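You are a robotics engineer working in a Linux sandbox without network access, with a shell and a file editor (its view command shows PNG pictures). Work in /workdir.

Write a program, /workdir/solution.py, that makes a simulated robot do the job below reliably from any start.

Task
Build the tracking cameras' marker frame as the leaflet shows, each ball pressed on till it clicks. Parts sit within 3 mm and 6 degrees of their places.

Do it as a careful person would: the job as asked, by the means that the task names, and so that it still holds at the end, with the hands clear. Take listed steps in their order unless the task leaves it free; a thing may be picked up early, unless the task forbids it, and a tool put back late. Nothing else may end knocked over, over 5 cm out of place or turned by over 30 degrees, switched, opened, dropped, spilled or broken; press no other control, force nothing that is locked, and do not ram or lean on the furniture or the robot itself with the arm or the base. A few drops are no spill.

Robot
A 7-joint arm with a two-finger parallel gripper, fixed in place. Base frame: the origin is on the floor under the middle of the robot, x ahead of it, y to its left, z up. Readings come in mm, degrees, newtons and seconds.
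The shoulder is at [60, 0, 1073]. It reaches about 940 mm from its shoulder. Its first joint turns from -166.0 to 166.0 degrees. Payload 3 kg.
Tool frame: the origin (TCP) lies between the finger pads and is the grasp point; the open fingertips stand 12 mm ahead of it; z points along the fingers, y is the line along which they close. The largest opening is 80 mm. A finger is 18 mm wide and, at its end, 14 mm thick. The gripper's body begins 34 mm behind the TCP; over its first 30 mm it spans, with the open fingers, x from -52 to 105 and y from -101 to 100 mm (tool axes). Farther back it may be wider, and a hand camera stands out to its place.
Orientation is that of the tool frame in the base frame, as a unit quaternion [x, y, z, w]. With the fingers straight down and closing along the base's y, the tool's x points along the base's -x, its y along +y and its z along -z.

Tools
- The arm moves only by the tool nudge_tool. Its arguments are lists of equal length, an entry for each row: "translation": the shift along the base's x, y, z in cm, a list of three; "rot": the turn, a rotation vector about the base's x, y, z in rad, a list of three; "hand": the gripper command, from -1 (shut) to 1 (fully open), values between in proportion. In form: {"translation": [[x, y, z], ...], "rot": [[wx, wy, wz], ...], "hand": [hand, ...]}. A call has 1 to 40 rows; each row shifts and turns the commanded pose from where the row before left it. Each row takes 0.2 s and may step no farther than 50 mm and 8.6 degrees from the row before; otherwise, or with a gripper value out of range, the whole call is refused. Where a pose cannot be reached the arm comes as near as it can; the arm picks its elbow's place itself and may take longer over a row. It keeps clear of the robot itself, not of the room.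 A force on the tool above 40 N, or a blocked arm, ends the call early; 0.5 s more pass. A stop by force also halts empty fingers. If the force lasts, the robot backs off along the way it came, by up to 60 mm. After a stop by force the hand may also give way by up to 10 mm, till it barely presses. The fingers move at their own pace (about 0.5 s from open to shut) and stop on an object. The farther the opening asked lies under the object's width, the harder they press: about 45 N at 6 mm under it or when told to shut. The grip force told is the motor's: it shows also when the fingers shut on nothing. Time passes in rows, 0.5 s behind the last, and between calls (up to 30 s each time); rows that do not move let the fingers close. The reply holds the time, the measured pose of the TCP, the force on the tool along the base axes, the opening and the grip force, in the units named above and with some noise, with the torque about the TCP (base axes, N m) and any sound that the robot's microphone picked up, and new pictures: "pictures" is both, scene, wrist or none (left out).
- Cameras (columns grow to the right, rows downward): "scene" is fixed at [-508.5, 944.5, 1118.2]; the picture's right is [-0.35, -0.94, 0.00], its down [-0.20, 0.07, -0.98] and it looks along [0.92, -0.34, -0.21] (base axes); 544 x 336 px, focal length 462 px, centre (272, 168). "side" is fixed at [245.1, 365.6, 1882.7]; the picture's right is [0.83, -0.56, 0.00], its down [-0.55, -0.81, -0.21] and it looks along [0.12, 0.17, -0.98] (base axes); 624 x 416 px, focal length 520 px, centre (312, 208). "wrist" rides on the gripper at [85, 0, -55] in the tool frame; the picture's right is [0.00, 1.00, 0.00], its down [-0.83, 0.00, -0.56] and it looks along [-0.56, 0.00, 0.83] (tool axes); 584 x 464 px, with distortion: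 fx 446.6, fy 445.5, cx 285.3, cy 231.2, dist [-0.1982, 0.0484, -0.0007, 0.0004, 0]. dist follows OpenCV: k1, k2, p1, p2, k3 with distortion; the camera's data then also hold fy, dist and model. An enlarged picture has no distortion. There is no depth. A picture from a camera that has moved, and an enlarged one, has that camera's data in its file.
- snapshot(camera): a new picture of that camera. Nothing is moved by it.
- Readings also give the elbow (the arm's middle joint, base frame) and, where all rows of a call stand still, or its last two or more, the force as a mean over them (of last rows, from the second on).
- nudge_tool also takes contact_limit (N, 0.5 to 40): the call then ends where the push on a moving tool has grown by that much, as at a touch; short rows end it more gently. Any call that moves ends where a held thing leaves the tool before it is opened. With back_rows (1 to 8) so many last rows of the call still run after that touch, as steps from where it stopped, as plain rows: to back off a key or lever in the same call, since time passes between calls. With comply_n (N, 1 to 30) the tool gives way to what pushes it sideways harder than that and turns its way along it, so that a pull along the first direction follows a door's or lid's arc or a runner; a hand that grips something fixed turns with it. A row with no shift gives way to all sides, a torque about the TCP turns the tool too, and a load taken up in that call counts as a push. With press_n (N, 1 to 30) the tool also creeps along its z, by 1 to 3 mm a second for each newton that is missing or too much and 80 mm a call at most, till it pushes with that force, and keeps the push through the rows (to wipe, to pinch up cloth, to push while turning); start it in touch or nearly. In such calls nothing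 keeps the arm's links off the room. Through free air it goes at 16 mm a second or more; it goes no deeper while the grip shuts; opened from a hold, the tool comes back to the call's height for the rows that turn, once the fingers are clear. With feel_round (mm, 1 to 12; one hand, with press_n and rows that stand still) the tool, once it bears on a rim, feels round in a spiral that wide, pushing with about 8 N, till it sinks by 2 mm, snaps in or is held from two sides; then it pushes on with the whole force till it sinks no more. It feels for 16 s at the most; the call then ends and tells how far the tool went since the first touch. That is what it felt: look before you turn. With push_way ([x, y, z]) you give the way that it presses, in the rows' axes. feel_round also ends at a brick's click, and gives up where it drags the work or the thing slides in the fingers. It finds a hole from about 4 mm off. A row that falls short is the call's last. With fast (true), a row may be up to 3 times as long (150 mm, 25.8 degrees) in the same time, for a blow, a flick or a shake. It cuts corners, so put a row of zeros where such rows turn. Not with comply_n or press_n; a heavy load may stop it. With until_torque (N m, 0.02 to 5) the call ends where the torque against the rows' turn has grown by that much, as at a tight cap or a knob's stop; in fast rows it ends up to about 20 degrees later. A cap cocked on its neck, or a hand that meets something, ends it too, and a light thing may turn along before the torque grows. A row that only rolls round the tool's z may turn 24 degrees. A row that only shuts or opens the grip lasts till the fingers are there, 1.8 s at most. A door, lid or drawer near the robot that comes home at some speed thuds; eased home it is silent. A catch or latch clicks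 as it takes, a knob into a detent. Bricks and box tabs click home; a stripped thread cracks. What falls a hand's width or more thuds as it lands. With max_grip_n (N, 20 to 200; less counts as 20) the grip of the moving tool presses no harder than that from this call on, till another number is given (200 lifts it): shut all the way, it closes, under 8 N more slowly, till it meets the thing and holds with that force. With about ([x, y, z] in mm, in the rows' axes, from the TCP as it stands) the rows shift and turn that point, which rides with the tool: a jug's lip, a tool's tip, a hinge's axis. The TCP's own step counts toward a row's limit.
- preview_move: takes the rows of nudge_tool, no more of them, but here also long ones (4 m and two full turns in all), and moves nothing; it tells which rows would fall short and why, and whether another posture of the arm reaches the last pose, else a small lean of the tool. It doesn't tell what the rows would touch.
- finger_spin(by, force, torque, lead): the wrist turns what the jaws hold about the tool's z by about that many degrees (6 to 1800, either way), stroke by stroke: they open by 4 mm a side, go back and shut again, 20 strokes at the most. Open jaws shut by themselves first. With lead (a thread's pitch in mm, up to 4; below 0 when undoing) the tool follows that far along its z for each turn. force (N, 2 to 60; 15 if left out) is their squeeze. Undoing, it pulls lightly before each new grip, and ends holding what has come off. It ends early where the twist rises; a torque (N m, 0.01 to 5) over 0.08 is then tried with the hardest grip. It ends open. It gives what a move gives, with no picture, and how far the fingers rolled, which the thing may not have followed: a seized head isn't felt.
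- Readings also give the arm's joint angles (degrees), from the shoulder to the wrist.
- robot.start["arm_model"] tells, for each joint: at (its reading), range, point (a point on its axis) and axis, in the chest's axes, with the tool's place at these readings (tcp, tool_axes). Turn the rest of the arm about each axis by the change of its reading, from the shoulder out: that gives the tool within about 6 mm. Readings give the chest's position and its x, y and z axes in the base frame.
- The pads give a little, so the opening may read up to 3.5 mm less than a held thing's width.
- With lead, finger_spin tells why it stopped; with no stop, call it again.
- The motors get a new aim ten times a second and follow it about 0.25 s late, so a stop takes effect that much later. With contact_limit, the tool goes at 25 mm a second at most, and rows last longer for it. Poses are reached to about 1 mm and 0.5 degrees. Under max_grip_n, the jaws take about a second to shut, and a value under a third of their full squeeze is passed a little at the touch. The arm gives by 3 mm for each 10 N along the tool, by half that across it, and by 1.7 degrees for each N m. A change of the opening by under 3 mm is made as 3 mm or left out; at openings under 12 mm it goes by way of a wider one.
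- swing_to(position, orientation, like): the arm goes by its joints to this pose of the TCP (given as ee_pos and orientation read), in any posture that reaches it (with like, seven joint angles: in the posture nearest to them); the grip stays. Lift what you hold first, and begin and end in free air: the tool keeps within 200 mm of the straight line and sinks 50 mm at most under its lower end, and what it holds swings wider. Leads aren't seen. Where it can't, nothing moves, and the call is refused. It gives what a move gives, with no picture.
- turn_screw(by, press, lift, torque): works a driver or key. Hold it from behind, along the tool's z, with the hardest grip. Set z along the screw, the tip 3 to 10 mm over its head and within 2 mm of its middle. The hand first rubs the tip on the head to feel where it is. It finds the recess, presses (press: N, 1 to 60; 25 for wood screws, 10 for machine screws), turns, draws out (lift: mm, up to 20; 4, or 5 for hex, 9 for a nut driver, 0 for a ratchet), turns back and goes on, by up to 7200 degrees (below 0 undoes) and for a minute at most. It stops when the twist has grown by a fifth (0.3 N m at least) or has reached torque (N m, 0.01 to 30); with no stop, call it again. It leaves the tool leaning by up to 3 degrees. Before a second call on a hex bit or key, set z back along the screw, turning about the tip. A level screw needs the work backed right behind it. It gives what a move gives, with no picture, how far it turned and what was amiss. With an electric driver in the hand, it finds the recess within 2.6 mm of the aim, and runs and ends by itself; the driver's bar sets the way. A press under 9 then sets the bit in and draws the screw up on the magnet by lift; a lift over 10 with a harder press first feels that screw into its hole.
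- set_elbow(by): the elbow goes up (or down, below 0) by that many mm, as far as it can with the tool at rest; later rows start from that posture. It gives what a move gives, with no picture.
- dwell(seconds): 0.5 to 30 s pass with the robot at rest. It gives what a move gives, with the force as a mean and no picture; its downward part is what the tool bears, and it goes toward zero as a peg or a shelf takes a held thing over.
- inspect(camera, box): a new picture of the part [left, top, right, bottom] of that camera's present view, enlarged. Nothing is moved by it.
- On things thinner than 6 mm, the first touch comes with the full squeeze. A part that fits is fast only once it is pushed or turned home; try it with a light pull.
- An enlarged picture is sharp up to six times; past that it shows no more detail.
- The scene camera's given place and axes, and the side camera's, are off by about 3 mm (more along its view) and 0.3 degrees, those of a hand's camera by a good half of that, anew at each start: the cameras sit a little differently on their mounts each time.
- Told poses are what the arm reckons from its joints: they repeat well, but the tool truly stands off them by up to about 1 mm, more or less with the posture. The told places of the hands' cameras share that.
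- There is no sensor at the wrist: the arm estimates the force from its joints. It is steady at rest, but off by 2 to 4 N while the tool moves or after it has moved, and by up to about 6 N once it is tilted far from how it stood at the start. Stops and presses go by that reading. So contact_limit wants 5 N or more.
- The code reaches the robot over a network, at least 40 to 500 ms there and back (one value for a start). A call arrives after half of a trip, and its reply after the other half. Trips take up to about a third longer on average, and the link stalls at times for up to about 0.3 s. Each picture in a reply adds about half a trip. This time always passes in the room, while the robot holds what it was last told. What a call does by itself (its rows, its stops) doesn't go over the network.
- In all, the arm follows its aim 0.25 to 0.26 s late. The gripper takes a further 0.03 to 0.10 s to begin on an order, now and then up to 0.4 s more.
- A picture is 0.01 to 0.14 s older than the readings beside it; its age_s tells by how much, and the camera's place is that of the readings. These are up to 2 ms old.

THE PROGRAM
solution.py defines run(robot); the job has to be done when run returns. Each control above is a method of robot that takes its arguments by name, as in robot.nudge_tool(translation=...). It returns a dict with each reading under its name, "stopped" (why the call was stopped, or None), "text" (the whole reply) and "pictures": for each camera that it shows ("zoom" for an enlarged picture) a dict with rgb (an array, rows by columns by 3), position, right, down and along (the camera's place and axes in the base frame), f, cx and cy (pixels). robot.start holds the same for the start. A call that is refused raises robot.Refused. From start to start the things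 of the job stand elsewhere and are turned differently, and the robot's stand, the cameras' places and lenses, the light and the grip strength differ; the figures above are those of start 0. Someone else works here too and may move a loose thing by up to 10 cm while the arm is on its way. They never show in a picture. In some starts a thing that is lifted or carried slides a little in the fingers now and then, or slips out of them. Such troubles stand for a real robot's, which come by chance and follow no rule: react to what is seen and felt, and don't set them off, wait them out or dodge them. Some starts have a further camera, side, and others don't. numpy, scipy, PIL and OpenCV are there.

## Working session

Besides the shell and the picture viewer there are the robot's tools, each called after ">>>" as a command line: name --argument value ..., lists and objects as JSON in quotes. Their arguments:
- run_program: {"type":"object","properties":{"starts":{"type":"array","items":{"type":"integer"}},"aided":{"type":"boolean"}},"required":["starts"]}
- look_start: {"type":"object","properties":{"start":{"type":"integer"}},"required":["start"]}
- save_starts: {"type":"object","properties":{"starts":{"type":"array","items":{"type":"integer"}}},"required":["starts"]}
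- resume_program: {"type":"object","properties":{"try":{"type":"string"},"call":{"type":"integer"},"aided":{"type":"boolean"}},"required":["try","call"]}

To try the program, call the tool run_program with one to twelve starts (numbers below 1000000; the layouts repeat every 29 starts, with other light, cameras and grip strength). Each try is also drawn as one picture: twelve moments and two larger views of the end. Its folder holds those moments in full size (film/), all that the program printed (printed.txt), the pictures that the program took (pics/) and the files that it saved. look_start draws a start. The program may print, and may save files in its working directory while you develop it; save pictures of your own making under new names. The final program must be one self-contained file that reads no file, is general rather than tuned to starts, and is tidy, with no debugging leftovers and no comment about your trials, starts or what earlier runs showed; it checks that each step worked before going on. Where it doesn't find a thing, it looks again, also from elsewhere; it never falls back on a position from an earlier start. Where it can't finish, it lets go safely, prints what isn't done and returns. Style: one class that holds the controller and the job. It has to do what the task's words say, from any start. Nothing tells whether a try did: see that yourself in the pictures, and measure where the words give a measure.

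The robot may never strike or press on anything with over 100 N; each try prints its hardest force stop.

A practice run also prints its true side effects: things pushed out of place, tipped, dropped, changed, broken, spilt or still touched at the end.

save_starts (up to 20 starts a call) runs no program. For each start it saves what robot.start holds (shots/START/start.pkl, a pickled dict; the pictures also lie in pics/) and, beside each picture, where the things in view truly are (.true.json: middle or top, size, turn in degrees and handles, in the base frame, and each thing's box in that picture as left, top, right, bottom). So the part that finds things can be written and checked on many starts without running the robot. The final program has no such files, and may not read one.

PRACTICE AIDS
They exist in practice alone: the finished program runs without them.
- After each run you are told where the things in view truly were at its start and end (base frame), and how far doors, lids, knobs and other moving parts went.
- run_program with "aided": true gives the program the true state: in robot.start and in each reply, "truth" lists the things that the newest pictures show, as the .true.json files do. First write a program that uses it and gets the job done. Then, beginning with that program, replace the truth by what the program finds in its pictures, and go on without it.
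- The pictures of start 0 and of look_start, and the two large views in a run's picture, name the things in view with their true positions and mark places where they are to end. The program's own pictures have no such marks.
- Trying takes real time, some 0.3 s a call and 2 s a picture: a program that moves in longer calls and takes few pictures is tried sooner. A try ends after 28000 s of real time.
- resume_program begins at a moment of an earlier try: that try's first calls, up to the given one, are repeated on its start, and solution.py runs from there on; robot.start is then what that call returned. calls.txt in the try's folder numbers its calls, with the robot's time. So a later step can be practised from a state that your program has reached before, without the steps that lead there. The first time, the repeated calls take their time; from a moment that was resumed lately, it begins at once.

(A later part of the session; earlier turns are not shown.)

```bash
cd /workdir && sed -n 331,660p src/f_job.py
```

```text
        return missing

    def look_round(self, spot, distance, tilts):
        """Views of a spot, one for each tilt of the hand, from sides as far apart as can be reached."""
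        views, seen = [], []
        inward = -heading(self.bearing_of(spot))
        for tilt in tilts:
            tools = np.array([hand_pose((0, 0, 0), yaw, tilt) for yaw in range(0, 360, 15)])
            tools[:, :3, 3] = spot - (tools @ self.lens @ [0, 0, distance, 1])[:, :3]
            tools = np.concatenate([shifted(tools, pull * inward) for pull in (0, 30, 60)])
            pulls = np.repeat([0, 1, 2], len(tools) // 3)
            apart = [sum(np.linalg.norm(turn_between(tool, other)) ** 0.5 for other in seen) for tool in tools]
            possible = (postures(tools, self.shoulder)[1] < 1.2) & self.are_free(tools)
            merits = np.where(possible, apart - 4 * pulls, -np.inf)
            if np.isfinite(merits.max()):
                seen.append(tools[np.argmax(merits)])
                self.travel(seen[-1])
                views.append(self.look())
        return views

    def calibrate(self):
        """Finds the camera's true place on the hand, and the table's height, from views round the block."""
        views = self.look_round(middle_of("block", self.parts["block"]), 250, (30, 0) * 3)
        if len(views) < 3:
            raise RuntimeError("the block cannot be looked at")
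        starts = [self.match("block", shifted(self.parts["block"], rise * UP), views[-1], 18)[0] for rise in (-9, 0, 9)]
        pose, support, mount = max((fit("block", start, views, self.others("block"), (5, 5, 8, 0, 0, 3), reach=6,
                                        camera_slack=(1, 1, 1, 0.1, 0.1, 0.1)) for start in starts),
                                   key=lambda found: found[1])
        if support < 0.45:
            raise RuntimeError("the views of the block disagree")
        self.parts = {name: shifted(part, (pose[2, 3] - self.table) * UP) for name, part in self.parts.items()}
        self.parts["block"], self.table, self.mount = pose, pose[2, 3], self.mount @ mount
        self.calibrated, self.surveyed = True, False

    # Planning

    def is_loose(self, name):
        return name in BASES and name not in self.built

    def rooms(self, frames, boxes, clouds):
        """For each thing and each way (a row of frames), the room that the boxes leave beyond its margin."""
        return {name: gaps(frames.reshape(-1, 4, 4), boxes, points).reshape(frames.shape[:2]).min(1)
                - MARGINS.get(name, 3) for name, points in clouds.items()}

    def crowding(self, frames, boxes, clouds):
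        cost = np.zeros(len(frames))
        for name, room in self.rooms(frames, boxes, clouds).items():
            clash = BLOCKED if self.is_loose(name) else np.inf
            cost += np.where(room < 0, clash, 0.6 * np.maximum(1 - room / 18, 0) ** 2)
        return cost

    def effort(self, ways, opening, clouds, swivels=SWIVELS):
        """The cost of each way (a row of tool poses) for the arm and the hand."""
        boxes, tools = hand_boxes(opening), ways.reshape(-1, 4, 4)
        joints, strain = postures(tools, self.shoulder, swivels)
        strain += np.maximum(np.abs(joints[:, 4]) - EASY_TWIST, 0) / 10
        strain[lowest(tools, boxes) < self.table + 0.5] = np.inf
        cost = strain.reshape(ways.shape[:2]).max(1)
        cost[(np.abs(np.diff(joints.reshape(*ways.shape[:2], 7), axis=1)) > 90).any((1, 2))] = np.inf
        possible = np.isfinite(cost)
        cost[possible] = np.maximum(cost[possible], postures(shifted(ways[possible, 0], HOVER * UP), self.shoulder)[1])
        possible = np.isfinite(cost)
        cost[possible] += self.crowding(ways[possible], boxes, clouds)
        wrists = (tools @ levels(-joints[:, 4:] * UP, 0)).reshape(ways.shape)
        possible = np.isfinite(cost)
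        cost[possible] += self.crowding(wrists[possible], WRIST_LINK, clouds)
        return cost

    def efforts(self, name, poses, grips, clouds):
        ways = (poses[:, None] @ grips).reshape(-1, 1, 4, 4)
        return self.effort(ways, opening_for(name, poses[0]), clouds).reshape(len(poses), -1)

    def can_grip(self, name, clouds):
        return np.isfinite(self.efforts(name, self.parts[name][None], grips_of(name, anyhow=True)[0], clouds).min())

    def plan(self, name, parts, goals, goal_costs, anyhow=False):
        """The cheapest way to take a part, unless it is held already, and to set it down at one of the goals."""
        clouds, starts = clouds_of(parts, name), spun(name, parts[name])
        if name == self.held:
            starts, grips, costs, takes = starts[:1], np.linalg.inv([self.grip]), np.zeros(1), np.zeros((1, 1))
        else:
            grips, costs = grips_of(name, parts[name], anyhow)
            takes = self.efforts(name, starts, grips, clouds)
        best = np.argsort(costs + takes.min(0))[:40]
        grips, costs, takes = grips[best], costs[best], takes[:, best]
        puts = self.efforts(name, goals, grips, clouds) + goal_costs[:, None]
        twists = (3 - np.einsum("sij,gij->sg", starts[:, :3, :3], goals[:, :3, :3])) / 8
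        costs = costs + takes[:, None] + puts + twists[..., None]
        start, goal, grip = np.unravel_index(np.argmin(costs), costs.shape)
        return Plan(costs.min(), grips[grip], np.array([starts[start], goals[goal]]))

    def plan_fitting(self, name, parts):
        goals = spun(name, parts[BASES[name]] @ SEATS[name])
        outward = (goals[0] - parts["block"])[:3, 3] * FLAT
        against_arm = np.maximum(goals[:, :3, 0] @ outward / (np.linalg.norm(outward) + 10) - 0.4, 0)
        crowding = self.crowding(goals[:1, None], BOUNDS[name][None], clouds_of(parts, name, BASES[name]))
        return self.plan(name, parts, goals, crowding + 4 * against_arm * is_round(name))

    def outlook(self, site):
        """The cost of building the frame with the block at a site."""
        parts, cost = {**self.parts, "block": site}, 0.0
        for name, base in BASES.items():
            step = self.plan_fitting(name, parts).cost
            if np.isinf(step) and name in ARM_LENGTH:
                step = BLOCKED + self.plan_drag(name, parts).cost
            cost += min(step, 4 * BLOCKED)
            parts[name] = parts[base] @ SEATS[name]
        return cost

    def places(self, name, reach, turns, outline):
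        """Level poses round a part at which an outline lies on the table, with their costs."""
        pose = self.parts[name]
        steps = np.arange(-reach, reach + 1, 20)
        moves = lattice(steps, steps, turns)
        poses = levels(moves + [*pose[:2, 3], yaw_of(pose)], self.table)
        points = place_all(poses, outline)
        room = lookup(self.ground, points).min(1)
        if room.max() <= 3:
            raise RuntimeError(f"there is no room on the table for the {name}")
        radii = np.linalg.norm((points - self.shoulder) * FLAT, axis=2)
        costs = (np.linalg.norm(moves[:, :2], axis=1) / 300 + np.abs(moves[:, 2]) / 240
                 + 3 * np.maximum(1 - room / 30, 0) ** 2 + (np.maximum(radii.max(1) - 720, 0) / 70) ** 2
                 + (np.maximum(380 - radii.min(1), 0) / 50) ** 2)
        best = np.argsort(np.where(room > 3, costs, np.inf))[:min((room > 3).sum(), 1500)]
        return poses[best], costs[best]

    def glance(self, sites):
        """A quick guess at the cost of building the frame at each site."""
        frame, gone, costs = completed({"block": np.eye(4)}), ["block"], np.zeros(len(sites))
        for name in ARM_LENGTH:
            gone.append(name)
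            clouds = clouds_of(self.parts, *gone)
            costs += self.efforts(name, sites @ frame[name], grips_of(name)[0][[5, 7]], clouds).min(1)
            costs += self.crowding(sites[:, None] @ frame[name], BOUNDS[name][None], clouds)
        for name in POST_LENGTH:
            apart = np.linalg.norm((sites @ frame[name] - self.parts["holder"])[:, :2, 3], axis=1)
            costs += 2 * np.maximum(1 - apart / 220, 0)
        return costs

    def plan_slides(self, sites):
        """For each site, the cheapest way to slide the block there."""
        block, clouds = self.parts["block"], clouds_of(self.parts, "block")
        ways = np.array([slide_way(block, site, 9) for site in sites])
        grips, costs = grips_of("block")
        opening = opening_for("block", block)
        costs = costs + np.stack([self.effort(ways @ grip, opening, clouds, SWIVELS[:1]) for grip in grips], 1)
        costs += 1 + self.crowding(ways[:, 1:], BOUNDS["block"][None], clouds)[:, None]
        room = lookup(self.ground, place_all(ways[:, 1:], footprint("block")))
        costs += 2 * BLOCKED * (room < 2).mean(2).max(1)[:, None]
        costs[np.abs(sites - block)[:, :2].max((1, 2)) < 1e-3] = 0
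        return [Plan(cost.min(), grips[cost.argmin()], way) for cost, way in zip(costs, ways)]

    def plan_site(self):
        """The slide that brings the block to where the frame is built most easily."""
        frame = completed({"block": np.eye(4)})
        sites, costs = self.places("block", 300, np.arange(-180, 180, 15), frame_outline())
        # Round parts roll if they fall, so their seats are kept away from the table's edge and from other things.
        room = lookup(self.ground, place_all(sites, np.array([frame[post][:3, 3] for post in POST_LENGTH])))
        costs += 5 * (np.maximum(1 - room / 120, 0) ** 2).sum(1)
        glances = self.glance(sites)
        best = np.argsort(costs + glances)[:300]
        slides = [slide._replace(cost=slide.cost + cost)
                  for slide, cost in zip(self.plan_slides(sites[best]), costs[best])]
        shortlist = np.argsort([slide.cost for slide in slides] + glances[best])[:10]
        return min((slides[k]._replace(cost=slides[k].cost + self.outlook(slides[k].way[-1])) for k in shortlist),
                   key=lambda plan: plan.cost)

    def plan_parking(self, name, needed, tilt=0.0):
        """How to set a part down, standing or tilted, well away from the needed points and from all else."""
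        rest, clouds, lying = resting(name, 0, tilt), clouds_of(self.parts, name), tilt > 0
        corners, righting = corners_of(name, rest), is_lying(self.parts[name]) and not lying
        turns = np.arange(-180, 180, 20) if play_of(name, rest) else [0]
        covered = place(rest, CLOUDS[name]) if lying else footprint(name)
        spots, costs = self.places(name, 240 if is_round(name) else 360, turns, covered)
        padded = np.array([corners.min(0), corners.max(0)]) + np.outer((-1, 1), FLAT) * (25 if is_round(name) else 12)
        costs += self.crowding(spots[:, None], padded[None], {**clouds, "needed": needed})
        best = np.argsort(costs)[:600 if lying else 60]
        spots, costs = spots[best] @ rest, costs[best]
        if righting:
            tops = np.array([self.parts["holder"] @ make_pose(spot) for spot in HOLDER_SPOTS])
            crowding = self.crowding(tops[:, None], BOUNDS[name][None], clouds_of(self.parts, name, "holder"))
            spots, costs = np.concatenate([spots, tops]), np.concatenate([costs, crowding + (name not in BALLS)])
        grips = grips_of(name, rest)[0][:2 if lying else None]
        costs += self.efforts(name, spots, grips, clouds).min(1).clip(0, BLOCKED)
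        best = np.argsort(costs)[:len(costs) if righting else 40 if lying else 8]
        goals = np.array([spun(name, spot) for spot in spots[best]])
        costs = np.repeat(costs[best], goals.shape[1])
        return self.plan(name, self.parts, goals.reshape(-1, 4, 4), costs, not righting)

    def plan_drag(self, name, parts):
        """How to draw a part along its length, or a flat one nearer, with the shut fingers on its back."""
        pose, clouds = parts[name], clouds_of(parts, name)
        outward = (middle_of(name, pose) - self.shoulder) * FLAT
        bearing = self.bearing_of(middle_of(name, pose))
        shifts = np.outer((-45, 45, -80, 80, -120, 120), heading(yaw_of(pose)))
        ends = np.array([shifted(pose, shift) for shift in shifts])
        costs = self.efforts(name, ends, grips_of(name, pose, is_lying(pose))[0], clouds).min(1).clip(0, BLOCKED)
        costs += np.linalg.norm(shifts, axis=1) / 100
        if not is_round(name):
            swerves = np.linspace(-60, 60, 5)
            pulls = -np.clip(np.linalg.norm(outward) - 760, 40, 80) * heading(bearing + swerves)
            shifts, costs = np.concatenate([shifts, pulls]), np.concatenate([costs, (swerves / 50) ** 2])
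        ways = np.array([[shifted(pose, shift * t) for t in np.linspace(0, 1, 4)] for shift in shifts])
        costs += self.crowding(ways[:, 1:], BOUNDS[name][None] + [[4], [-4]], clouds)
        costs += 2 * BLOCKED * (lookup(self.ground, place_all(ways[:, -1], CLOUDS[name])) < 2).mean(1)
        # Two arms that lie side by side leave the fingers no room to take either.
        arms = {arm: points for arm, points in clouds.items() if arm in ARM_LENGTH}
        costs += self.crowding(ways[:, -1:], BOUNDS[name][None] + [(0, -24, 0), (0, 24, 0)], arms).clip(0, BLOCKED)
        grips, grip_costs = presses_of(name, pose, bearing)
        costs = costs[:, None] + grip_costs + [self.effort(way @ grips[:, None], 0, clouds) for way in ways]
        way, grip = np.unravel_index(np.argmin(costs), costs.shape)
        return Plan(costs.min(), grips[grip], ways[way])

    def frame_at(self, site):
        """The block and the parts that are fitted, were the block slid to a site."""
        slide = site @ np.linalg.inv(self.parts["block"])
        return {name: slide @ self.parts[name] for name in ("block", *self.built)}

    def plan_retreat(self, name):
        """By which arm and how to slide the frame away from a part that it hems in."""
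        pose, clouds = self.parts[name], clouds_of(self.parts, "block", *self.built)
        sites, costs = self.places("block", 120, (-20, 0, 20), frame_outline())
        frame = self.frame_at(np.array([slide_way(self.parts["block"], site, 7) for site in sites]))
        core = {name: middle_of(name, pose) + 0.7 * (clouds[name] - middle_of(name, pose))}
        room = np.inf
        for part, ways in frame.items():
            costs += self.crowding(ways[:, 1:], BOUNDS[part][None], clouds_of(self.parts, name, *frame))
            room = np.minimum(room, self.rooms(ways.reshape(-1, 1, 4, 4), BOUNDS[part][None], core)[name])
        room = room.reshape(len(sites), -1).clip(None, 70)
        costs += BLOCKED * ((room[:, 1:] < room[:, :1].clip(None, 20)).any(1) + (1 - room[:, -1] / 70) ** 2)
        options = []
        for arm in self.built & ARM_LENGTH.keys():
            grips, grip_costs = grips_of(arm, anyhow=True)
            grip_costs = grip_costs / 3 + self.efforts(arm, frame[arm][0, :1], grips, clouds_of(self.parts, arm))[0]
            for k in np.argsort(costs)[:12]:
                efforts = grip_costs + self.effort(frame[arm][k] @ grips[:, None], KINDS["arm"].opening, clouds)
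                after = clouds_of({**self.parts, **self.frame_at(sites[k])}, name)
                take = self.efforts(name, spun(name, pose), grips_of(name, pose, True)[0], after).min()
                options.append((arm, Plan(costs[k] + efforts.min() + take, grips[efforts.argmin()], frame[arm][k])))
        return min(options, key=lambda option: option[1].cost)

    def blockers(self, name, plan, opening):
        clouds = clouds_of(self.parts, name)
        hand = self.rooms((plan.way @ plan.grip)[None], hand_boxes(opening), clouds)
        part = self.rooms(plan.way[None, 1:], BOUNDS[name][None], clouds)
        return [other for other in clouds if self.is_loose(other) and min(hand[other], part[other]) < 0]

    # Handling

    def approach(self, name, plan, opening):
        """Brings the hand over a part and measures the part."""
        self.parts[name] = plan.way[0]
        self.set_opening(opening)
        self.travel(shifted(plan.way[0] @ plan.grip, HOVER * UP))
        view = self.look()
        self.locate(name, view)
        if name in ARM_LENGTH:
            self.parts[name] = right_way_round([view], name, self.parts[name])
            if self.parts[name][:3, 0] @ plan.way[0][:3, 0] < 0:
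                raise RuntimeError(f"the {name} lies the other way round")

    def take(self, name, plan):
        self.approach(name, plan, opening_for(name, plan.way[0]))
        if not self.move(self.parts[name] @ plan.grip, step=3, contact_limit=9):
            raise RuntimeError(f"the fingers did not get down to the {name}")
        self.locate(name, self.look(), again=True)
        miss = (self.parts[name] @ plan.grip - self.tool)[:3, 3]
        if np.linalg.norm(miss) > 0.6:
            self.move(shifted(self.aim, miss))
        grip = np.linalg.inv(self.tool) @ self.parts[name]
        self.set_opening(0.0)
        if not -3.5 < self.width - KINDS[kind_of(name)].width < (9 if is_lying(self.parts[name]) else 3.5):
            raise RuntimeError(f"the fingers did not close on the {name}")
        self.held, self.grip, self.first_grip = name, grip, grip

    def lift(self):
        if not (self.rise(22, step=5) and self.rise(15)):
            raise RuntimeError(f"the {self.held} did not come up")

    def release(self, pose=None):
        """Lets go of the held part, which rests at a pose or else flat on the table, and rises clear of it."""
        name, self.held = self.held, None
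        held = self.tool @ self.grip
        self.parts[name] = level(held[:3, 3] * FLAT + self.table * UP, yaw_of(held)) if pose is None else pose
        self.set_opening(opening_for(name, self.parts[name]))
        self.rise(20, step=8)
        self.rise(55)

    def slipped(self, pivot, slide, roll, pitch):
        """The held part's pose, had it slid down and then tipped about a pivot since it was taken."""
        slip = make_pose(turn=(roll, pitch, 0)) @ make_pose(-slide * UP)
        return pivot @ slip @ np.linalg.inv(pivot) @ self.tool @ self.first_grip

    def fit_held(self, start, view, slack, reach, pivot):
        """The held part's pose near a start, the share of its outline borne out, and its merit by that."""
        others = self.others(self.held)
        pose, support, _ = fit(self.held, start, [view], others, slack, reach, pivot)
        return pose, support, (support - 0.4) * outline_size(view, self.held, pose, others)

    def find_upset(self, pose, view, pivot):
        """A clearly better pose of a round part whose top has come down between the pads, or None."""
        name, upset = self.held, UPSETS[kind_of(self.held)]
        view = view._replace(valid=np.ones_like(view.valid))
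        best, least = None, max(upset.doubt * self.fit_held(pose, view, KINDS[kind_of(name)].firm, 1.5, pivot)[2], 0)
        for start in [self.tool @ self.grip] + [self.slipped(pivot, *slip) for slip in upset.slips]:
            pose, support, merit = self.fit_held(start, view, upset.slack, 3.5, pivot)
            above = place(pose, BOUNDS[name][1] * UP)[2] - self.tool[2, 3]
            if merit > least and support > 0.65 and -8 < above < 18:
                best, least = pose, merit
        return best

    def measure_grip(self, view):
        """Measures how the held part lies between the fingers, where it may have slid down or tipped."""
        name, kind = self.held, KINDS[kind_of(self.held)]
        expected = self.tool @ self.grip
        size = outline_size(view, name, expected, self.others(name))
        if size < (7 if name in POST_LENGTH else 25):
            return
        pivot = make_pose(self.tool[:3, 3]) @ shifted(expected, -expected[:3, 3])
        # A short post shows too little to be measured, unless it has slid out from between the fingers.
        pose, support, merit = self.fit_held(expected, view, kind.firm, 1.5, pivot) if size >= 12 else (expected, 0, 7)
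        trusted = abs((np.linalg.inv(expected) @ pose)[0, 3]) < 2
        merit *= 1.12 if trusted else 1
        starts = [(expected, 0.0)] + [(self.slipped(pivot, *slip), np.hypot(*slip[1:])) for slip in kind.slips]
        for start, tipping in starts if support < 0.93 or not trusted else ():
            slid, _, rival = self.fit_held(start, view, kind.loose, 2.5, pivot)
            if rival * (1 - tipping / 200) > merit:
                pose, merit = slid, rival * (1 - tipping / 200)
        upset = self.find_upset(pose, view, pivot) if is_round(name) else None
```

```bash
cd /workdir && sed -n 661,960p src/f_job.py
```

```text
        if upset is None and merit <= 0:
            raise RuntimeError(f"the {name} cannot be seen between the fingers")
        self.parts[name] = pose if upset is None else upset
        self.grip = np.linalg.inv(self.tool) @ self.parts[name]

    def steer(self, goal):
        """Moves so that the held part comes to a pose."""
        if not self.move(goal @ np.linalg.inv(self.tool @ self.grip) @ self.aim, step=15):
            raise RuntimeError(f"the {self.held} was stopped on its way")

    def trim(self, goal):
        """The arm settles in small jerks, so it is rocked a little till the held part rests on its aim."""
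        for count in range(14):
            spot = (self.tool @ self.grip)[:3, 3]
            miss = goal[:3, 3] - spot
            if np.linalg.norm(miss * (1, 1, 0.2)) < 0.22:
                break
            gain = 1.0 if np.linalg.norm(miss * FLAT) > 0.8 else np.array([0.4, 0.4, 1.0])
            self.move(make_pose(spot + gain * miss, 0.1 * heading(137 * count)) @ shifted(self.aim, -spot), step=6)

    def height_over(self, goal):
        return (self.tool @ self.grip - goal)[2, 3]

    def insert(self, name, plan):
        """Lines the held part up by sight and feels it into its seat, trying beside the aim after a miss."""
        base, depth = BASES[name], KINDS[kind_of(name)].depth
        seat = np.linalg.inv(self.parts[base]) @ plan.way[-1]
        self.carry(shifted(plan.way[-1], (depth + 55) * UP) @ np.linalg.inv(self.grip))

        def aim():
            view = self.look()
            self.measure_grip(view)
            self.locate(base, view)
            return self.parts[base] @ seat

        for gap in (25, 10):
            self.steer(shifted(aim(), (depth + gap) * UP))
        for offset in OFFSETS:
            goal = aim() @ make_pose((*offset, 0))
            self.trim(shifted(goal, (depth + 2) * UP))
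            if self.sink(6, give=1.6) > 4 and self.press_home(goal):
                self.unload()
                return self.release(goal)
            self.unload()
            self.rise(max(depth + 10 - self.height_over(goal), 0), step=6)
        raise RuntimeError(f"the {name} does not go into the {base}")

    def press_home(self, goal):
        if self.held not in BALLS:
            self.sink(self.height_over(goal) + 3, give=2.5, step=2)
            return self.height_over(goal) < 3
        self.snapped.discard(self.held)
        for _ in range(16):
            if self.held in self.snapped or self.reply["contact_force"][2] > 30 or not self.rise(-1.2):
                break
        return self.held in self.snapped

    def is_seated(self, name):
        seat = self.parts[BASES[name]] @ SEATS[name]
        return np.linalg.norm(middle_of(name, self.parts[name]) - middle_of(name, seat)) < 3

    def confirm(self, name):
        """Makes sure by sight that a part that was let go sits in its seat."""
        self.locate(name, self.look())
        if not self.is_seated(name):
            self.astray.add(name)
            raise RuntimeError(f"the {name} has not stayed in its seat")
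        self.parts[name] = self.parts[BASES[name]] @ SEATS[name]
        self.built.add(name)
        self.misses = 0

    def set_down(self, spot):
        self.carry(shifted(spot, 30 * UP) @ np.linalg.inv(self.grip))
        self.measure_grip(self.look())
        self.steer(shifted(spot, 6 * UP))
        self.sink(12, give=1.2)
        self.unload()
        if is_lying(spot):
            self.astray.add(self.held)
        self.release(spot)

    def slide(self, name, plan):
        """Takes hold of a part and slides it over the table; tells whether nothing stopped it."""
        self.take(name, plan)
        way = slide_way(self.parts[name], plan.way[-1], 40)
        arrived = self.follow(way @ np.linalg.inv(way[0]) @ self.aim, contact_limit=25)
        self.release()
        return arrived

    def slide_block(self, plan):
        arrived = self.slide("block", plan)
        self.locate("block", self.look())
        miss = corners_of("block", self.parts["block"]) - corners_of("block", plan.way[-1])
        self.sited = arrived and np.abs(miss).max() < 6

    def slide_frame(self, arm, plan):
        self.slide(arm, plan)
        self.parts["block"] = self.parts[arm] @ np.linalg.inv(SEATS[arm])
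        self.parts.update({name: pose for name, pose in completed({"block": self.parts["block"]}).items()
                           if name in self.built})
        self.surveyed = False

    def drag(self, name, plan):
        self.approach(name, plan, 0.0)
        if not self.move(shifted(self.parts[name] @ plan.grip, 5 * UP), step=3, contact_limit=9):
            raise RuntimeError(f"the fingers did not get down to the {name}")
        if self.sink(12, give=1.8) >= 12:
            raise RuntimeError(f"the fingers did not meet the {name}")
        self.move(shifted(self.aim, (plan.way[-1] - plan.way[0])[:3, 3]), step=4, contact_limit=15)
        self.rise(60)
        self.set_opening(80.0)
        self.parts[name] = shifted(self.parts[name], 0.7 * (plan.way[-1] - plan.way[0])[:3, 3])
        self.astray |= {name} & POST_LENGTH.keys()
        self.surveyed = False

    # The job

    def park(self, name, plan):
        self.take(name, plan)
        self.lift()
        self.set_down(plan.way[-1])

    def move_aside(self, name, needed, nested=False):
        """Parks a part out of the way, standing rather than as it lies, or drags it, or first moves its neighbour."""
        if name in self.astray:
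            self.examine(name)
        lying, opening = is_lying(self.parts[name]), opening_for(name, self.parts[name])
        options = [(self.plan_parking(name, needed), 0, opening, self.park)]
        for tilt in lying_tilts(name) if lying else ():
            if tilt < tilt_of(self.parts[name]) + 25:
                options.append((self.plan_parking(name, needed, tilt), BLOCKED + tilt / 12, opening, self.park))
        if name in ARM_LENGTH or name in POST_LENGTH and lying:
            options.append((self.plan_drag(name, self.parts), 4 * BLOCKED if lying else BLOCKED / 2, 0, self.drag))
        options.sort(key=lambda option: option[0].cost + option[1])
        if self.built and options[0][0].cost + options[0][1] > 5 * BLOCKED:
            arm, plan = self.plan_retreat(name)
            if plan.cost < BLOCKED:
                self.astray.add(name)
                return self.slide_frame(arm, plan)
        for plan, _, opening, action in options:
            if np.isfinite(plan.cost) and not self.blockers(name, plan, opening):
                return action(name, plan)
        plan = options[0][0]
        if nested or np.isinf(plan.cost) or not self.make_way(name, plan, nested=True):
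            raise RuntimeError(f"the {name} cannot be reached")

    def make_way(self, name, plan, nested=False):
        """Moves aside a loose part that is in a plan's way; tells whether there was one."""
        opening = opening_for(name, plan.way[0])
        blockers = self.blockers(name, plan, opening)
        if blockers:
            site = plan.way[-1] if name == "block" else self.parts["block"]
            ways = [swept(plan.way, BOUNDS[name][None]), swept(plan.way @ plan.grip, hand_boxes(opening))]
            self.move_aside(blockers[0], np.vstack([frame_before(blockers[0], site), *ways]), nested)
        return bool(blockers)

    def site_block(self):
        """Takes the next step towards having the block where the frame is to be built."""
        plan = self.plan_site()
        stuck = not self.can_grip("block", clouds_of(self.parts, "block"))
        if np.isinf(plan.cost) or stuck and plan.cost > 4 * BLOCKED:
            pull = self.plan_drag("block", self.parts)
            if np.isfinite(pull.cost) and lookup(self.ground, pull.way[-1][:3, 3]) > 30:
                return self.make_way("block", pull) or self.drag("block", pull)
        if np.isinf(plan.cost):
            raise RuntimeError("there is no place for the frame")
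        for name in ARM_LENGTH:
            if not self.can_grip(name, {}):
                now, later = (self.plan_drag(name, {**self.parts, "block": block}) for block in plan.way[[0, -1]])
                if now.cost < min(later.cost, BLOCKED):
                    return self.drag(name, now)
        if np.allclose(plan.way[0], plan.way[-1], atol=1e-3):
            self.sited = True
        elif not self.make_way("block", plan):
            self.slide_block(plan)

    def advance(self, name):
        """Fits a part, or first stands it up, or brings nearer what could not be taken, or clears the way."""
        frame, parts = completed({"block": self.parts["block"]}), dict(self.parts)
        if name in self.astray:
            self.examine(name)
            parts[name] = self.parts[name]
            if self.is_seated(name) and (name not in BALLS or name in self.snapped):
                return self.confirm(name)
        for part in self.left_to_do()[:2 if name == "red arm" else 1]:
            if is_lying(parts[part]) or np.isinf(self.plan_fitting(part, parts).cost):
                return self.move_aside(part, frame_before(part, frame["block"]))
            parts[part] = frame[part]
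        plan = self.plan_fitting(name, self.parts)
        if not self.make_way(name, plan):
            self.take(name, plan)
            self.lift()
            self.insert(name, plan)
            self.confirm(name)

    def measure_skews(self):
        """Measures the built frame; tells how far the middle of each arm stands to the side of its place."""
        self.set_opening(80.0)
        views = self.look_round(np.mean([self.parts[post][:3, 3] for post in POST_LENGTH], 0), 290, (20, 20))
        if not views:
            raise RuntimeError("the frame cannot be looked at")
        for name in ("block", *ARM_LENGTH):
            self.locate(name, max(views, key=lambda view: outline_size(view, name, self.parts[name], self.parts)))
            self.parts[name] = fit(name, self.parts[name], views, self.others(name), (2, 2, 0, 0, 0, 2))[0]
        self.parts.update(completed({name: self.parts[name] for name in ("block", *ARM_LENGTH)}))
        return {arm: abs(middle_of(arm, np.linalg.inv(self.parts["block"] @ SEATS[arm]) @ self.parts[arm])[1])
                for arm in ARM_LENGTH}

    def straighten(self, arm):
        """Leads an arm back to its place by its ball, which goes a little too far first, as the post has play."""
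        ball = next(ball for ball in BALLS if BASES[BASES[ball]] == arm)
        plan = self.plan_fitting(ball, self.parts)
        if np.isinf(plan.cost):
            raise RuntimeError(f"the {ball} cannot be reached")
        self.take(ball, plan)
        frame = completed({"block": self.parts["block"]})
        shift = (frame[ball] - self.parts[ball])[:3, 3] * FLAT
        goal = shifted(self.aim, shift)
        if self.move(shifted(goal, 3 * unit(shift)), step=1.5, contact_limit=9):
            self.move(goal, step=1.5)
        self.release(frame[ball])
        self.parts.update(frame)

    def square_up(self):
        """Straightens any arm that has swung in its slot; tells whether both stand square in the end."""
        for rounds_left in range(5, -1, -1):
            skews = self.measure_skews()
            if max(skews.values()) < MOST_SKEW or not rounds_left:
                return max(skews.values()) < MOST_SKEW
            self.straighten(max(skews, key=skews.get))

    def put_away(self):
        """Sets the held part down away from the frame, standing if the grip on it allows that."""
        self.unload()
        self.lift()
        self.parts[self.held] = self.tool @ self.grip
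        around = place(self.parts["block"], lattice(range(-100, 201, 20), range(-100, 201, 20), [10]))
        for tilt in (0, *lying_tilts(self.held)):
            plan = self.plan_parking(self.held, around, tilt)
            if np.isfinite(plan.cost):
                return self.set_down(plan.way[-1])
        raise RuntimeError(f"there is no place to set the {self.held} down")

    def back_off(self):
        """Sets down what the hand holds and lifts the open hand clear."""
        if self.held in BASES:
            self.astray.add(self.held)
            try:
                self.put_away()
            except RuntimeError as trouble:
                print(f"Setback: {trouble}.")
        if self.held in BASES:
            with suppress(RuntimeError):
                self.sink(250, give=2.5, step=2)
                self.unload()
        if self.held:
            self.release()
        elif self.tool[2, 3] < self.shoulder[2] - 50:
            self.set_opening(self.opening or min(self.width + 15, 80.0))
            self.rise(60)

    def left_to_do(self):
        return [name for name in BASES if name not in self.built]

    def build(self):
        setbacks, square = 0, False
        for _ in range(120):
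            try:
                if not self.surveyed:
                    self.survey()
                elif not self.calibrated:
                    self.calibrate()
                elif not (self.sited or self.built):
                    self.site_block()
                elif self.left_to_do():
                    self.advance(self.left_to_do()[0])
                else:
                    square = self.square_up()
                    break
            except RuntimeError as trouble:
                print(f"Setback: {trouble}.")
                self.surveyed, setbacks = False, setbacks + 1
                self.back_off()
                if setbacks > 15:
                    break
        if self.tool[2, 3] < self.shoulder[2]:
            self.rise(80)
        if self.left_to_do():
            print("Not fitted: " + ", ".join(self.left_to_do()) + ".")
        else:
            print("The frame is built." if square else "All parts are fitted, but an arm may stand askew.")


def run(robot):
    FrameBuilder(robot).build()
```

>>> run_program --starts '[215,216,217,218,219,220,221,222,223,224,225,226]' --aided false

```text
start 215: the program ran to its end; ended at 842 s after 503 calls; force stops 0; side effects: none; picture: runs/051_start215/film.png
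truly, at the start (base frame, mm): corner block middle [500.0, 427.0, 784.0], turned -162.0 degrees; red arm middle [356.0, 614.0, 784.0], turned -128.0 degrees; green arm middle [253.0, 754.0, 784.0], turned 91.0 degrees; green post middle [713.0, 438.0, 823.0], turned -64.0 degrees; blue post middle [737.0, 389.0, 838.0], turned -64.0 degrees; red post middle [479.0, 608.0, 805.0], turned -117.0 degrees; marker ball middle [708.0, 313.0, 811.0], turned -64.0 degrees; marker ball middle [683.0, 362.0, 811.0], turned -64.0 degrees; marker ball middle [659.0, 411.0, 811.0], turned -64.0 degrees; marker holder middle [710.0, 375.0, 788.0], turned -64.0 degrees
truly, at the end (base frame, mm): corner block middle [478.0, 437.0, 784.0], turned -53.0 degrees; red arm middle [543.0, 352.0, 784.0], turned -53.0 degrees; green arm middle [548.0, 489.0, 784.0], turned 37.0 degrees; green post middle [586.0, 518.0, 821.0], turned -84.0 degrees; blue post middle [478.0, 438.0, 836.0], turned -69.0 degrees; red post middle [584.0, 296.0, 809.0], turned -109.0 degrees; marker ball middle [584.0, 296.0, 849.0], turned -53.0 degrees; marker ball middle [478.0, 438.0, 904.0], turned -38.0 degrees; marker ball middle [586.0, 518.0, 874.0], turned -54.0 degrees; marker holder middle [710.0, 375.0, 788.0], turned -64.0 degrees; charging plug middle [594.0, 718.0, 778.0], turned 141.0 degrees
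Setback: the red arm is not where it was.
The frame is built.

start 216: the program ran to its end; ended at 1752 s after 905 calls; force stops 0; side effects: none; picture: runs/051_start216/film.png
truly, at the start (base frame, mm): corner block middle [501.0, 402.0, 784.0], turned 86.0 degrees; red arm middle [236.0, 609.0, 784.0], turned -58.0 degrees; green arm middle [407.0, 574.0, 784.0], turned -11.0 degrees; green post middle [633.0, 387.0, 823.0], turned -46.0 degrees; blue post middle [671.0, 347.0, 838.0], turned -46.0 degrees; red post middle [616.0, 188.0, 805.0], turned 66.0 degrees; marker ball middle [666.0, 266.0, 811.0], turned -46.0 degrees; marker ball middle [627.0, 306.0, 811.0], turned -46.0 degrees; marker ball middle [589.0, 345.0, 811.0], turned -46.0 degrees
truly, at the end (base frame, mm): corner block middle [416.0, 453.0, 784.0], turned 27.0 degrees; red arm middle [512.0, 501.0, 784.0], turned 27.0 degrees; green arm middle [377.0, 530.0, 784.0], turned 117.0 degrees; green post middle [355.0, 574.0, 821.0], turned -48.0 degrees; blue post middle [416.0, 453.0, 836.0], turned -48.0 degrees; red post middle [573.0, 532.0, 809.0], turned 93.0 degrees; marker ball middle [241.0, 684.0, 789.0], turned -114.0 degrees; marker ball middle [627.0, 306.0, 811.0], turned -46.0 degrees; marker ball middle [416.0, 453.0, 904.0], turned -63.0 degrees; charging plug middle [595.0, 647.0, 778.0], turned 141.0 degrees; marker holder middle [649.0, 326.0, 788.0], turned -46.0 degrees; black charging lead middle [828.0, 675.0, 777.0]
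Setback: the block has left the fingers.
Setback: the block has left the fingers.
Setback: the green arm has left the fingers.
Setback: the green arm has left the fingers.
Setback: the second ball has left the fingers.
Setback: the second ball cannot be made out.
Setback: the second ball cannot be made out.
Setback: not in sight: second ball.
Setback: the second ball cannot be made out.
Setback: not in sight: second ball.
Setback: the second ball cannot be made out.
Setback: the second ball cannot be made out.
Setback: the second ball cannot be made out.
Setback: the second ball cannot be made out.
Setback: the second ball cannot be made out.
Setback: the second ball cannot be made out.
Not fitted: second ball, third ball.

start 217: the program ran to its end; ended at 697 s after 461 calls; force stops 0; side effects: none; picture: runs/051_start217/film.png
truly, at the start (base frame, mm): corner block middle [366.0, 633.0, 784.0], turned -70.0 degrees; red arm middle [111.0, 780.0, 784.0], turned -30.0 degrees; green arm middle [390.0, 771.0, 784.0], turned -42.0 degrees; green post middle [482.0, 492.0, 823.0], turned -27.0 degrees; blue post middle [531.0, 467.0, 838.0], turned -27.0 degrees; red post middle [620.0, 514.0, 805.0], turned -129.0 degrees; marker ball middle [552.0, 388.0, 811.0], turned -27.0 degrees; marker ball middle [503.0, 413.0, 811.0], turned -27.0 degrees; marker ball middle [454.0, 438.0, 811.0], turned -27.0 degrees
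truly, at the end (base frame, mm): corner block middle [338.0, 574.0, 784.0], turned 14.0 degrees; red arm middle [442.0, 601.0, 784.0], turned 15.0 degrees; green arm middle [317.0, 659.0, 784.0], turned 104.0 degrees; green post middle [305.0, 707.0, 821.0], turned -32.0 degrees; blue post middle [338.0, 574.0, 836.0], turned -31.0 degrees; red post middle [510.0, 619.0, 809.0], turned -129.0 degrees; marker ball middle [510.0, 619.0, 849.0], turned -45.0 degrees; marker ball middle [305.0, 707.0, 874.0], turned 15.0 degrees; marker ball middle [338.0, 574.0, 904.0], turned -46.0 degrees; charging plug middle [524.0, 789.0, 778.0], turned 141.0 degrees; marker holder middle [517.0, 440.0, 788.0], turned -27.0 degrees; leaflet middle [363.0, 1028.0, 907.0], turned -46.0 degrees
The frame is built.

start 218: the program ran to its end; ended at 693 s after 425 calls; force stops 0; side effects: none; picture: runs/051_start218/film.png
truly, at the start (base frame, mm): corner block middle [391.0, 605.0, 784.0], turned 20.0 degrees; red arm middle [111.0, 745.0, 784.0], turned 149.0 degrees; green arm middle [215.0, 572.0, 784.0], turned -70.0 degrees; green post middle [453.0, 489.0, 823.0], turned -28.0 degrees; blue post middle [501.0, 463.0, 838.0], turned -28.0 degrees; red post middle [313.0, 568.0, 805.0], turned 83.0 degrees; marker ball middle [522.0, 385.0, 811.0], turned -28.0 degrees; marker ball middle [473.0, 410.0, 811.0], turned -28.0 degrees; marker ball middle [425.0, 436.0, 811.0], turned -28.0 degrees; marker holder middle [487.0, 437.0, 788.0], turned -28.0 degrees; charging plug middle [453.0, 718.0, 778.0], turned 141.0 degrees
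truly, at the end (base frame, mm): corner block middle [271.0, 701.0, 784.0], turned 169.0 degrees; red arm middle [165.0, 722.0, 784.0], turned 169.0 degrees; green arm middle [254.0, 615.0, 784.0], turned -101.0 degrees; green post middle [244.0, 567.0, 821.0], turned -26.0 degrees; blue post middle [271.0, 702.0, 836.0], turned -25.0 degrees; red post middle [98.0, 735.0, 809.0], turned 102.0 degrees; marker ball middle [271.0, 702.0, 904.0], turned -11.0 degrees; marker ball middle [244.0, 567.0, 874.0], turned -11.0 degrees; marker ball middle [98.0, 735.0, 849.0], turned -11.0 degrees; leaflet middle [296.0, 976.0, 907.0], turned -33.0 degrees; charging plug middle [453.0, 718.0, 778.0], turned 141.0 degrees
The frame is built.

start 219: the program ran to its end; ended at 829 s after 527 calls; force stops 0; side effects: none; picture: runs/051_start219/film.png
truly, at the start (base frame, mm): corner block middle [413.0, 653.0, 784.0], turned 134.0 degrees; red arm middle [50.0, 430.0, 784.0], turned 7.0 degrees; green arm middle [99.0, 627.0, 784.0], turned -1.0 degrees; green post middle [484.0, 492.0, 823.0], turned 7.0 degrees; blue post middle [539.0, 498.0, 838.0], turned 7.0 degrees; red post middle [615.0, 624.0, 805.0], turned -107.0 degrees; marker ball middle [601.0, 445.0, 811.0], turned 7.0 degrees; marker ball middle [546.0, 439.0, 811.0], turned 7.0 degrees; marker ball middle [491.0, 432.0, 811.0], turned 7.0 degrees
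truly, at the end (base frame, mm): corner block middle [312.0, 472.0, 784.0], turned 64.0 degrees; red arm middle [359.0, 568.0, 784.0], turned 64.0 degrees; green arm middle [234.0, 511.0, 784.0], turned 153.0 degrees; green post middle [190.0, 533.0, 821.0], turned 4.0 degrees; blue post middle [312.0, 471.0, 836.0], turned 4.0 degrees; red post middle [389.0, 629.0, 809.0], turned -163.0 degrees; marker ball middle [190.0, 533.0, 874.0], turned -11.0 degrees; marker ball middle [389.0, 629.0, 849.0], turned -166.0 degrees; marker ball middle [312.0, 471.0, 904.0], turned -10.0 degrees; charging plug middle [313.0, 728.0, 778.0], turned -174.0 degrees; marker holder middle [543.0, 469.0, 788.0], turned 7.0 degrees; leaflet middle [25.0, 800.0, 907.0], turned 7.0 degrees
Setback: the third ball has left the fingers.
The frame is built.

start 220: the program ran to its end; ended at 778 s after 441 calls; force stops 0; side effects: none; picture: runs/051_start220/film.png
truly, at the start (base frame, mm): corner block middle [485.0, 531.0, 784.0], turned -81.0 degrees; red arm middle [191.0, 707.0, 784.0], turned -169.0 degrees; green arm middle [410.0, 646.0, 784.0], turned 141.0 degrees; green post middle [630.0, 305.0, 823.0], turned -59.0 degrees; blue post middle [659.0, 258.0, 838.0], turned -59.0 degrees; red post middle [609.0, 566.0, 805.0], turned -47.0 degrees; marker ball middle [635.0, 180.0, 811.0], turned -59.0 degrees; marker ball middle [607.0, 227.0, 811.0], turned -59.0 degrees; marker ball middle [579.0, 275.0, 811.0], turned -59.0 degrees
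truly, at the end (base frame, mm): corner block middle [401.0, 473.0, 784.0], turned 5.0 degrees; red arm middle [508.0, 484.0, 784.0], turned 6.0 degrees; green arm middle [393.0, 560.0, 784.0], turned 95.0 degrees; green post middle [388.0, 609.0, 821.0], turned -55.0 degrees; blue post middle [401.0, 474.0, 836.0], turned -55.0 degrees; red post middle [577.0, 491.0, 809.0], turned 34.0 degrees; marker ball middle [577.0, 491.0, 849.0], turned -52.0 degrees; marker ball middle [388.0, 609.0, 874.0], turned -70.0 degrees; marker ball middle [401.0, 474.0, 904.0], turned -70.0 degrees; charging plug middle [595.0, 647.0, 778.0], turned 141.0 degrees; leaflet middle [444.0, 867.0, 907.0], turned -53.0 degrees; marker holder middle [633.0, 243.0, 788.0], turned -59.0 degrees
The frame is built.

start 221: the program ran to its end; ended at 655 s after 454 calls; force stops 0; side effects: none; picture: runs/051_start221/film.png
truly, at the start (base frame, mm): corner block middle [419.0, 571.0, 784.0], turned 119.0 degrees; red arm middle [309.0, 726.0, 784.0], turned -67.0 degrees; green arm middle [261.0, 626.0, 784.0], turned -42.0 degrees; green post middle [545.0, 491.0, 823.0], turned -50.0 degrees; blue post middle [580.0, 448.0, 838.0], turned -50.0 degrees; red post middle [429.0, 313.0, 805.0], turned -120.0 degrees; marker ball middle [570.0, 368.0, 811.0], turned -50.0 degrees; marker ball middle [534.0, 410.0, 811.0], turned -50.0 degrees; marker ball middle [499.0, 452.0, 811.0], turned -50.0 degrees
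truly, at the end (base frame, mm): corner block middle [418.0, 569.0, 784.0], turned 133.0 degrees; red arm middle [345.0, 647.0, 784.0], turned 133.0 degrees; green arm middle [355.0, 509.0, 784.0], turned -136.0 degrees; green post middle [320.0, 475.0, 821.0], turned -62.0 degrees; blue post middle [418.0, 568.0, 836.0], turned -47.0 degrees; red post middle [298.0, 697.0, 809.0], turned -92.0 degrees; marker ball middle [298.0, 697.0, 849.0], turned -62.0 degrees; marker ball middle [418.0, 568.0, 904.0], turned -32.0 degrees; marker ball middle [320.0, 475.0, 874.0], turned -47.0 degrees; charging plug middle [524.0, 647.0, 778.0], turned 141.0 degrees; marker holder middle [557.0, 429.0, 788.0], turned -50.0 degrees; leaflet middle [386.0, 910.0, 907.0], turned -50.0 degrees
The frame is built.

start 222: the program ran to its end; ended at 915 s after 554 calls; force stops 0; side effects: none; picture: runs/051_start222/film.png
truly, at the start (base frame, mm): corner block middle [247.0, 740.0, 784.0], turned 79.0 degrees; red arm middle [419.0, 541.0, 784.0], turned 36.0 degrees; green arm middle [350.0, 631.0, 784.0], turned 25.0 degrees; green post middle [600.0, 409.0, 823.0], turned -22.0 degrees; blue post middle [651.0, 389.0, 838.0], turned -22.0 degrees; red post middle [606.0, 614.0, 805.0], turned 110.0 degrees; marker ball middle [680.0, 312.0, 811.0], turned -22.0 degrees; marker ball middle [629.0, 333.0, 811.0], turned -22.0 degrees; marker ball middle [578.0, 353.0, 811.0], turned -22.0 degrees; marker holder middle [640.0, 361.0, 788.0], turned -22.0 degrees
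truly, at the end (base frame, mm): corner block middle [328.0, 720.0, 784.0], turned 166.0 degrees; red arm middle [224.0, 744.0, 784.0], turned 167.0 degrees; green arm middle [307.0, 635.0, 784.0], turned -104.0 degrees; green post middle [295.0, 588.0, 821.0], turned -29.0 degrees; blue post middle [327.0, 720.0, 836.0], turned -29.0 degrees; red post middle [156.0, 760.0, 809.0], turned 36.0 degrees; marker ball middle [156.0, 760.0, 849.0], turned -59.0 degrees; marker ball middle [327.0, 720.0, 904.0], turned 1.0 degrees; marker ball middle [295.0, 588.0, 874.0], turned -147.0 degrees; leaflet middle [457.0, 875.0, 907.0], turned -54.0 degrees
Setback: the second ball has left the fingers.
The frame is built.

start 223: the program ran to its end; ended at 1035 s after 529 calls; force stops 0; side effects: none; picture: runs/051_start223/film.png
truly, at the start (base frame, mm): corner block middle [343.0, 591.0, 784.0], turned 52.0 degrees; red arm middle [104.0, 724.0, 784.0], turned 104.0 degrees; green arm middle [275.0, 777.0, 784.0], turned 127.0 degrees; green post middle [583.0, 475.0, 823.0], turned -22.0 degrees; blue post middle [634.0, 455.0, 838.0], turned -22.0 degrees; red post middle [455.0, 624.0, 805.0], turned 180.0 degrees; marker ball middle [663.0, 378.0, 811.0], turned -22.0 degrees; marker ball middle [612.0, 399.0, 811.0], turned -22.0 degrees; marker ball middle [561.0, 420.0, 811.0], turned -22.0 degrees
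truly, at the end (base frame, mm): corner block middle [306.0, 550.0, 784.0], turned 13.0 degrees; red arm middle [410.0, 575.0, 784.0], turned 13.0 degrees; green arm middle [286.0, 635.0, 784.0], turned 103.0 degrees; green post middle [275.0, 683.0, 821.0], turned -17.0 degrees; blue post middle [306.0, 550.0, 836.0], turned -118.0 degrees; red post middle [477.0, 591.0, 809.0], turned -166.0 degrees; marker ball middle [275.0, 683.0, 874.0], turned -2.0 degrees; marker ball middle [306.0, 550.0, 904.0], turned -2.0 degrees; marker ball middle [477.0, 591.0, 849.0], turned -17.0 degrees; charging plug middle [524.0, 718.0, 778.0], turned 141.0 degrees; leaflet middle [331.0, 947.0, 907.0], turned -45.0 degrees; marker holder middle [623.0, 427.0, 788.0], turned -22.0 degrees
Setback: the blue post has left the fingers.
The frame is built.

start 224: the program ran to its end; ended at 882 s after 560 calls; force stops 0; side effects: none; picture: runs/051_start224/film.png
truly, at the start (base frame, mm): corner block middle [377.0, 353.0, 784.0], turned -103.0 degrees; red arm middle [91.0, 702.0, 784.0], turned 96.0 degrees; green arm middle [288.0, 569.0, 784.0], turned -163.0 degrees; green post middle [624.0, 367.0, 823.0], turned -53.0 degrees; blue post middle [657.0, 323.0, 838.0], turned -53.0 degrees; red post middle [465.0, 405.0, 805.0], turned 30.0 degrees; marker ball middle [642.0, 243.0, 811.0], turned -53.0 degrees; marker ball middle [609.0, 287.0, 811.0], turned -53.0 degrees; marker ball middle [576.0, 331.0, 811.0], turned -53.0 degrees
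truly, at the end (base frame, mm): corner block middle [339.0, 453.0, 784.0], turned 14.0 degrees; red arm middle [443.0, 480.0, 784.0], turned 15.0 degrees; green arm middle [318.0, 538.0, 784.0], turned 104.0 degrees; green post middle [307.0, 586.0, 821.0], turned -61.0 degrees; blue post middle [339.0, 454.0, 836.0], turned -60.0 degrees; red post middle [509.0, 497.0, 809.0], turned 28.0 degrees; marker ball middle [509.0, 497.0, 849.0], turned 24.0 degrees; marker ball middle [307.0, 586.0, 874.0], turned -61.0 degrees; marker ball middle [339.0, 454.0, 904.0], turned -76.0 degrees; charging plug middle [524.0, 648.0, 778.0], turned 141.0 degrees; leaflet middle [354.0, 860.0, 907.0], turned -56.0 degrees; marker holder middle [633.0, 306.0, 788.0], turned -53.0 degrees
Setback: the third ball has left the fingers.
The frame is built.

start 225: the program ran to its end; ended at 889 s after 457 calls; force stops 0; side effects: none; picture: runs/051_start225/film.png
truly, at the start (base frame, mm): corner block middle [383.0, 492.0, 784.0], turned -177.0 degrees; red arm middle [211.0, 663.0, 784.0], turned -42.0 degrees; green arm middle [291.0, 762.0, 784.0], turned 134.0 degrees; green post middle [560.0, 405.0, 823.0], turned -67.0 degrees; blue post middle [582.0, 354.0, 838.0], turned -67.0 degrees; red post middle [638.0, 198.0, 805.0], turned 148.0 degrees; marker ball middle [548.0, 280.0, 811.0], turned -67.0 degrees; marker ball middle [527.0, 331.0, 811.0], turned -67.0 degrees; marker ball middle [505.0, 381.0, 811.0], turned -67.0 degrees; marker holder middle [554.0, 342.0, 788.0], turned -67.0 degrees; charging plug middle [559.0, 683.0, 778.0], turned 141.0 degrees
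truly, at the end (base frame, mm): corner block middle [367.0, 488.0, 784.0], turned 25.0 degrees; red arm middle [464.0, 534.0, 784.0], turned 26.0 degrees; green arm middle [331.0, 567.0, 784.0], turned 115.0 degrees; green post middle [311.0, 611.0, 821.0], turned -65.0 degrees; blue post middle [367.0, 488.0, 836.0], turned -65.0 degrees; red post middle [526.0, 563.0, 809.0], turned 144.0 degrees; marker ball middle [367.0, 488.0, 904.0], turned -80.0 degrees; marker ball middle [526.0, 563.0, 849.0], turned -50.0 degrees; marker ball middle [311.0, 611.0, 874.0], turned -65.0 degrees; charging plug middle [559.0, 683.0, 778.0], turned 141.0 degrees; marker holder middle [554.0, 342.0, 788.0], turned -67.0 degrees; leaflet middle [378.0, 936.0, 907.0], turned -54.0 degrees
The frame is built.

start 226: the program ran to its end; ended at 762 s after 484 calls; force stops 0; side effects: none; picture: runs/051_start226/film.png
truly, at the start (base frame, mm): corner block middle [606.0, 431.0, 784.0], turned 98.0 degrees; red arm middle [252.0, 639.0, 784.0], turned 112.0 degrees; green arm middle [324.0, 700.0, 784.0], turned -29.0 degrees; green post middle [755.0, 351.0, 823.0], turned -43.0 degrees; blue post middle [795.0, 313.0, 838.0], turned -43.0 degrees; red post middle [635.0, 247.0, 805.0], turned 73.0 degrees; marker ball middle [795.0, 232.0, 811.0], turned -43.0 degrees; marker ball middle [754.0, 270.0, 811.0], turned -43.0 degrees; marker ball middle [714.0, 307.0, 811.0], turned -43.0 degrees
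truly, at the end (base frame, mm): corner block middle [449.0, 479.0, 784.0], turned 5.0 degrees; red arm middle [555.0, 489.0, 784.0], turned 6.0 degrees; green arm middle [441.0, 567.0, 784.0], turned 95.0 degrees; green post middle [437.0, 615.0, 821.0], turned -40.0 degrees; blue post middle [449.0, 479.0, 836.0], turned -55.0 degrees; red post middle [623.0, 496.0, 809.0], turned 49.0 degrees; marker ball middle [623.0, 496.0, 849.0], turned -55.0 degrees; marker ball middle [437.0, 615.0, 874.0], turned -70.0 degrees; marker ball middle [449.0, 479.0, 904.0], turned -55.0 degrees; charging plug middle [665.0, 647.0, 778.0], turned 141.0 degrees; leaflet middle [506.0, 862.0, 907.0], turned -36.0 degrees
Setback: the block has left the fingers.
Setback: the red arm is not where it was.
The frame is built.
```

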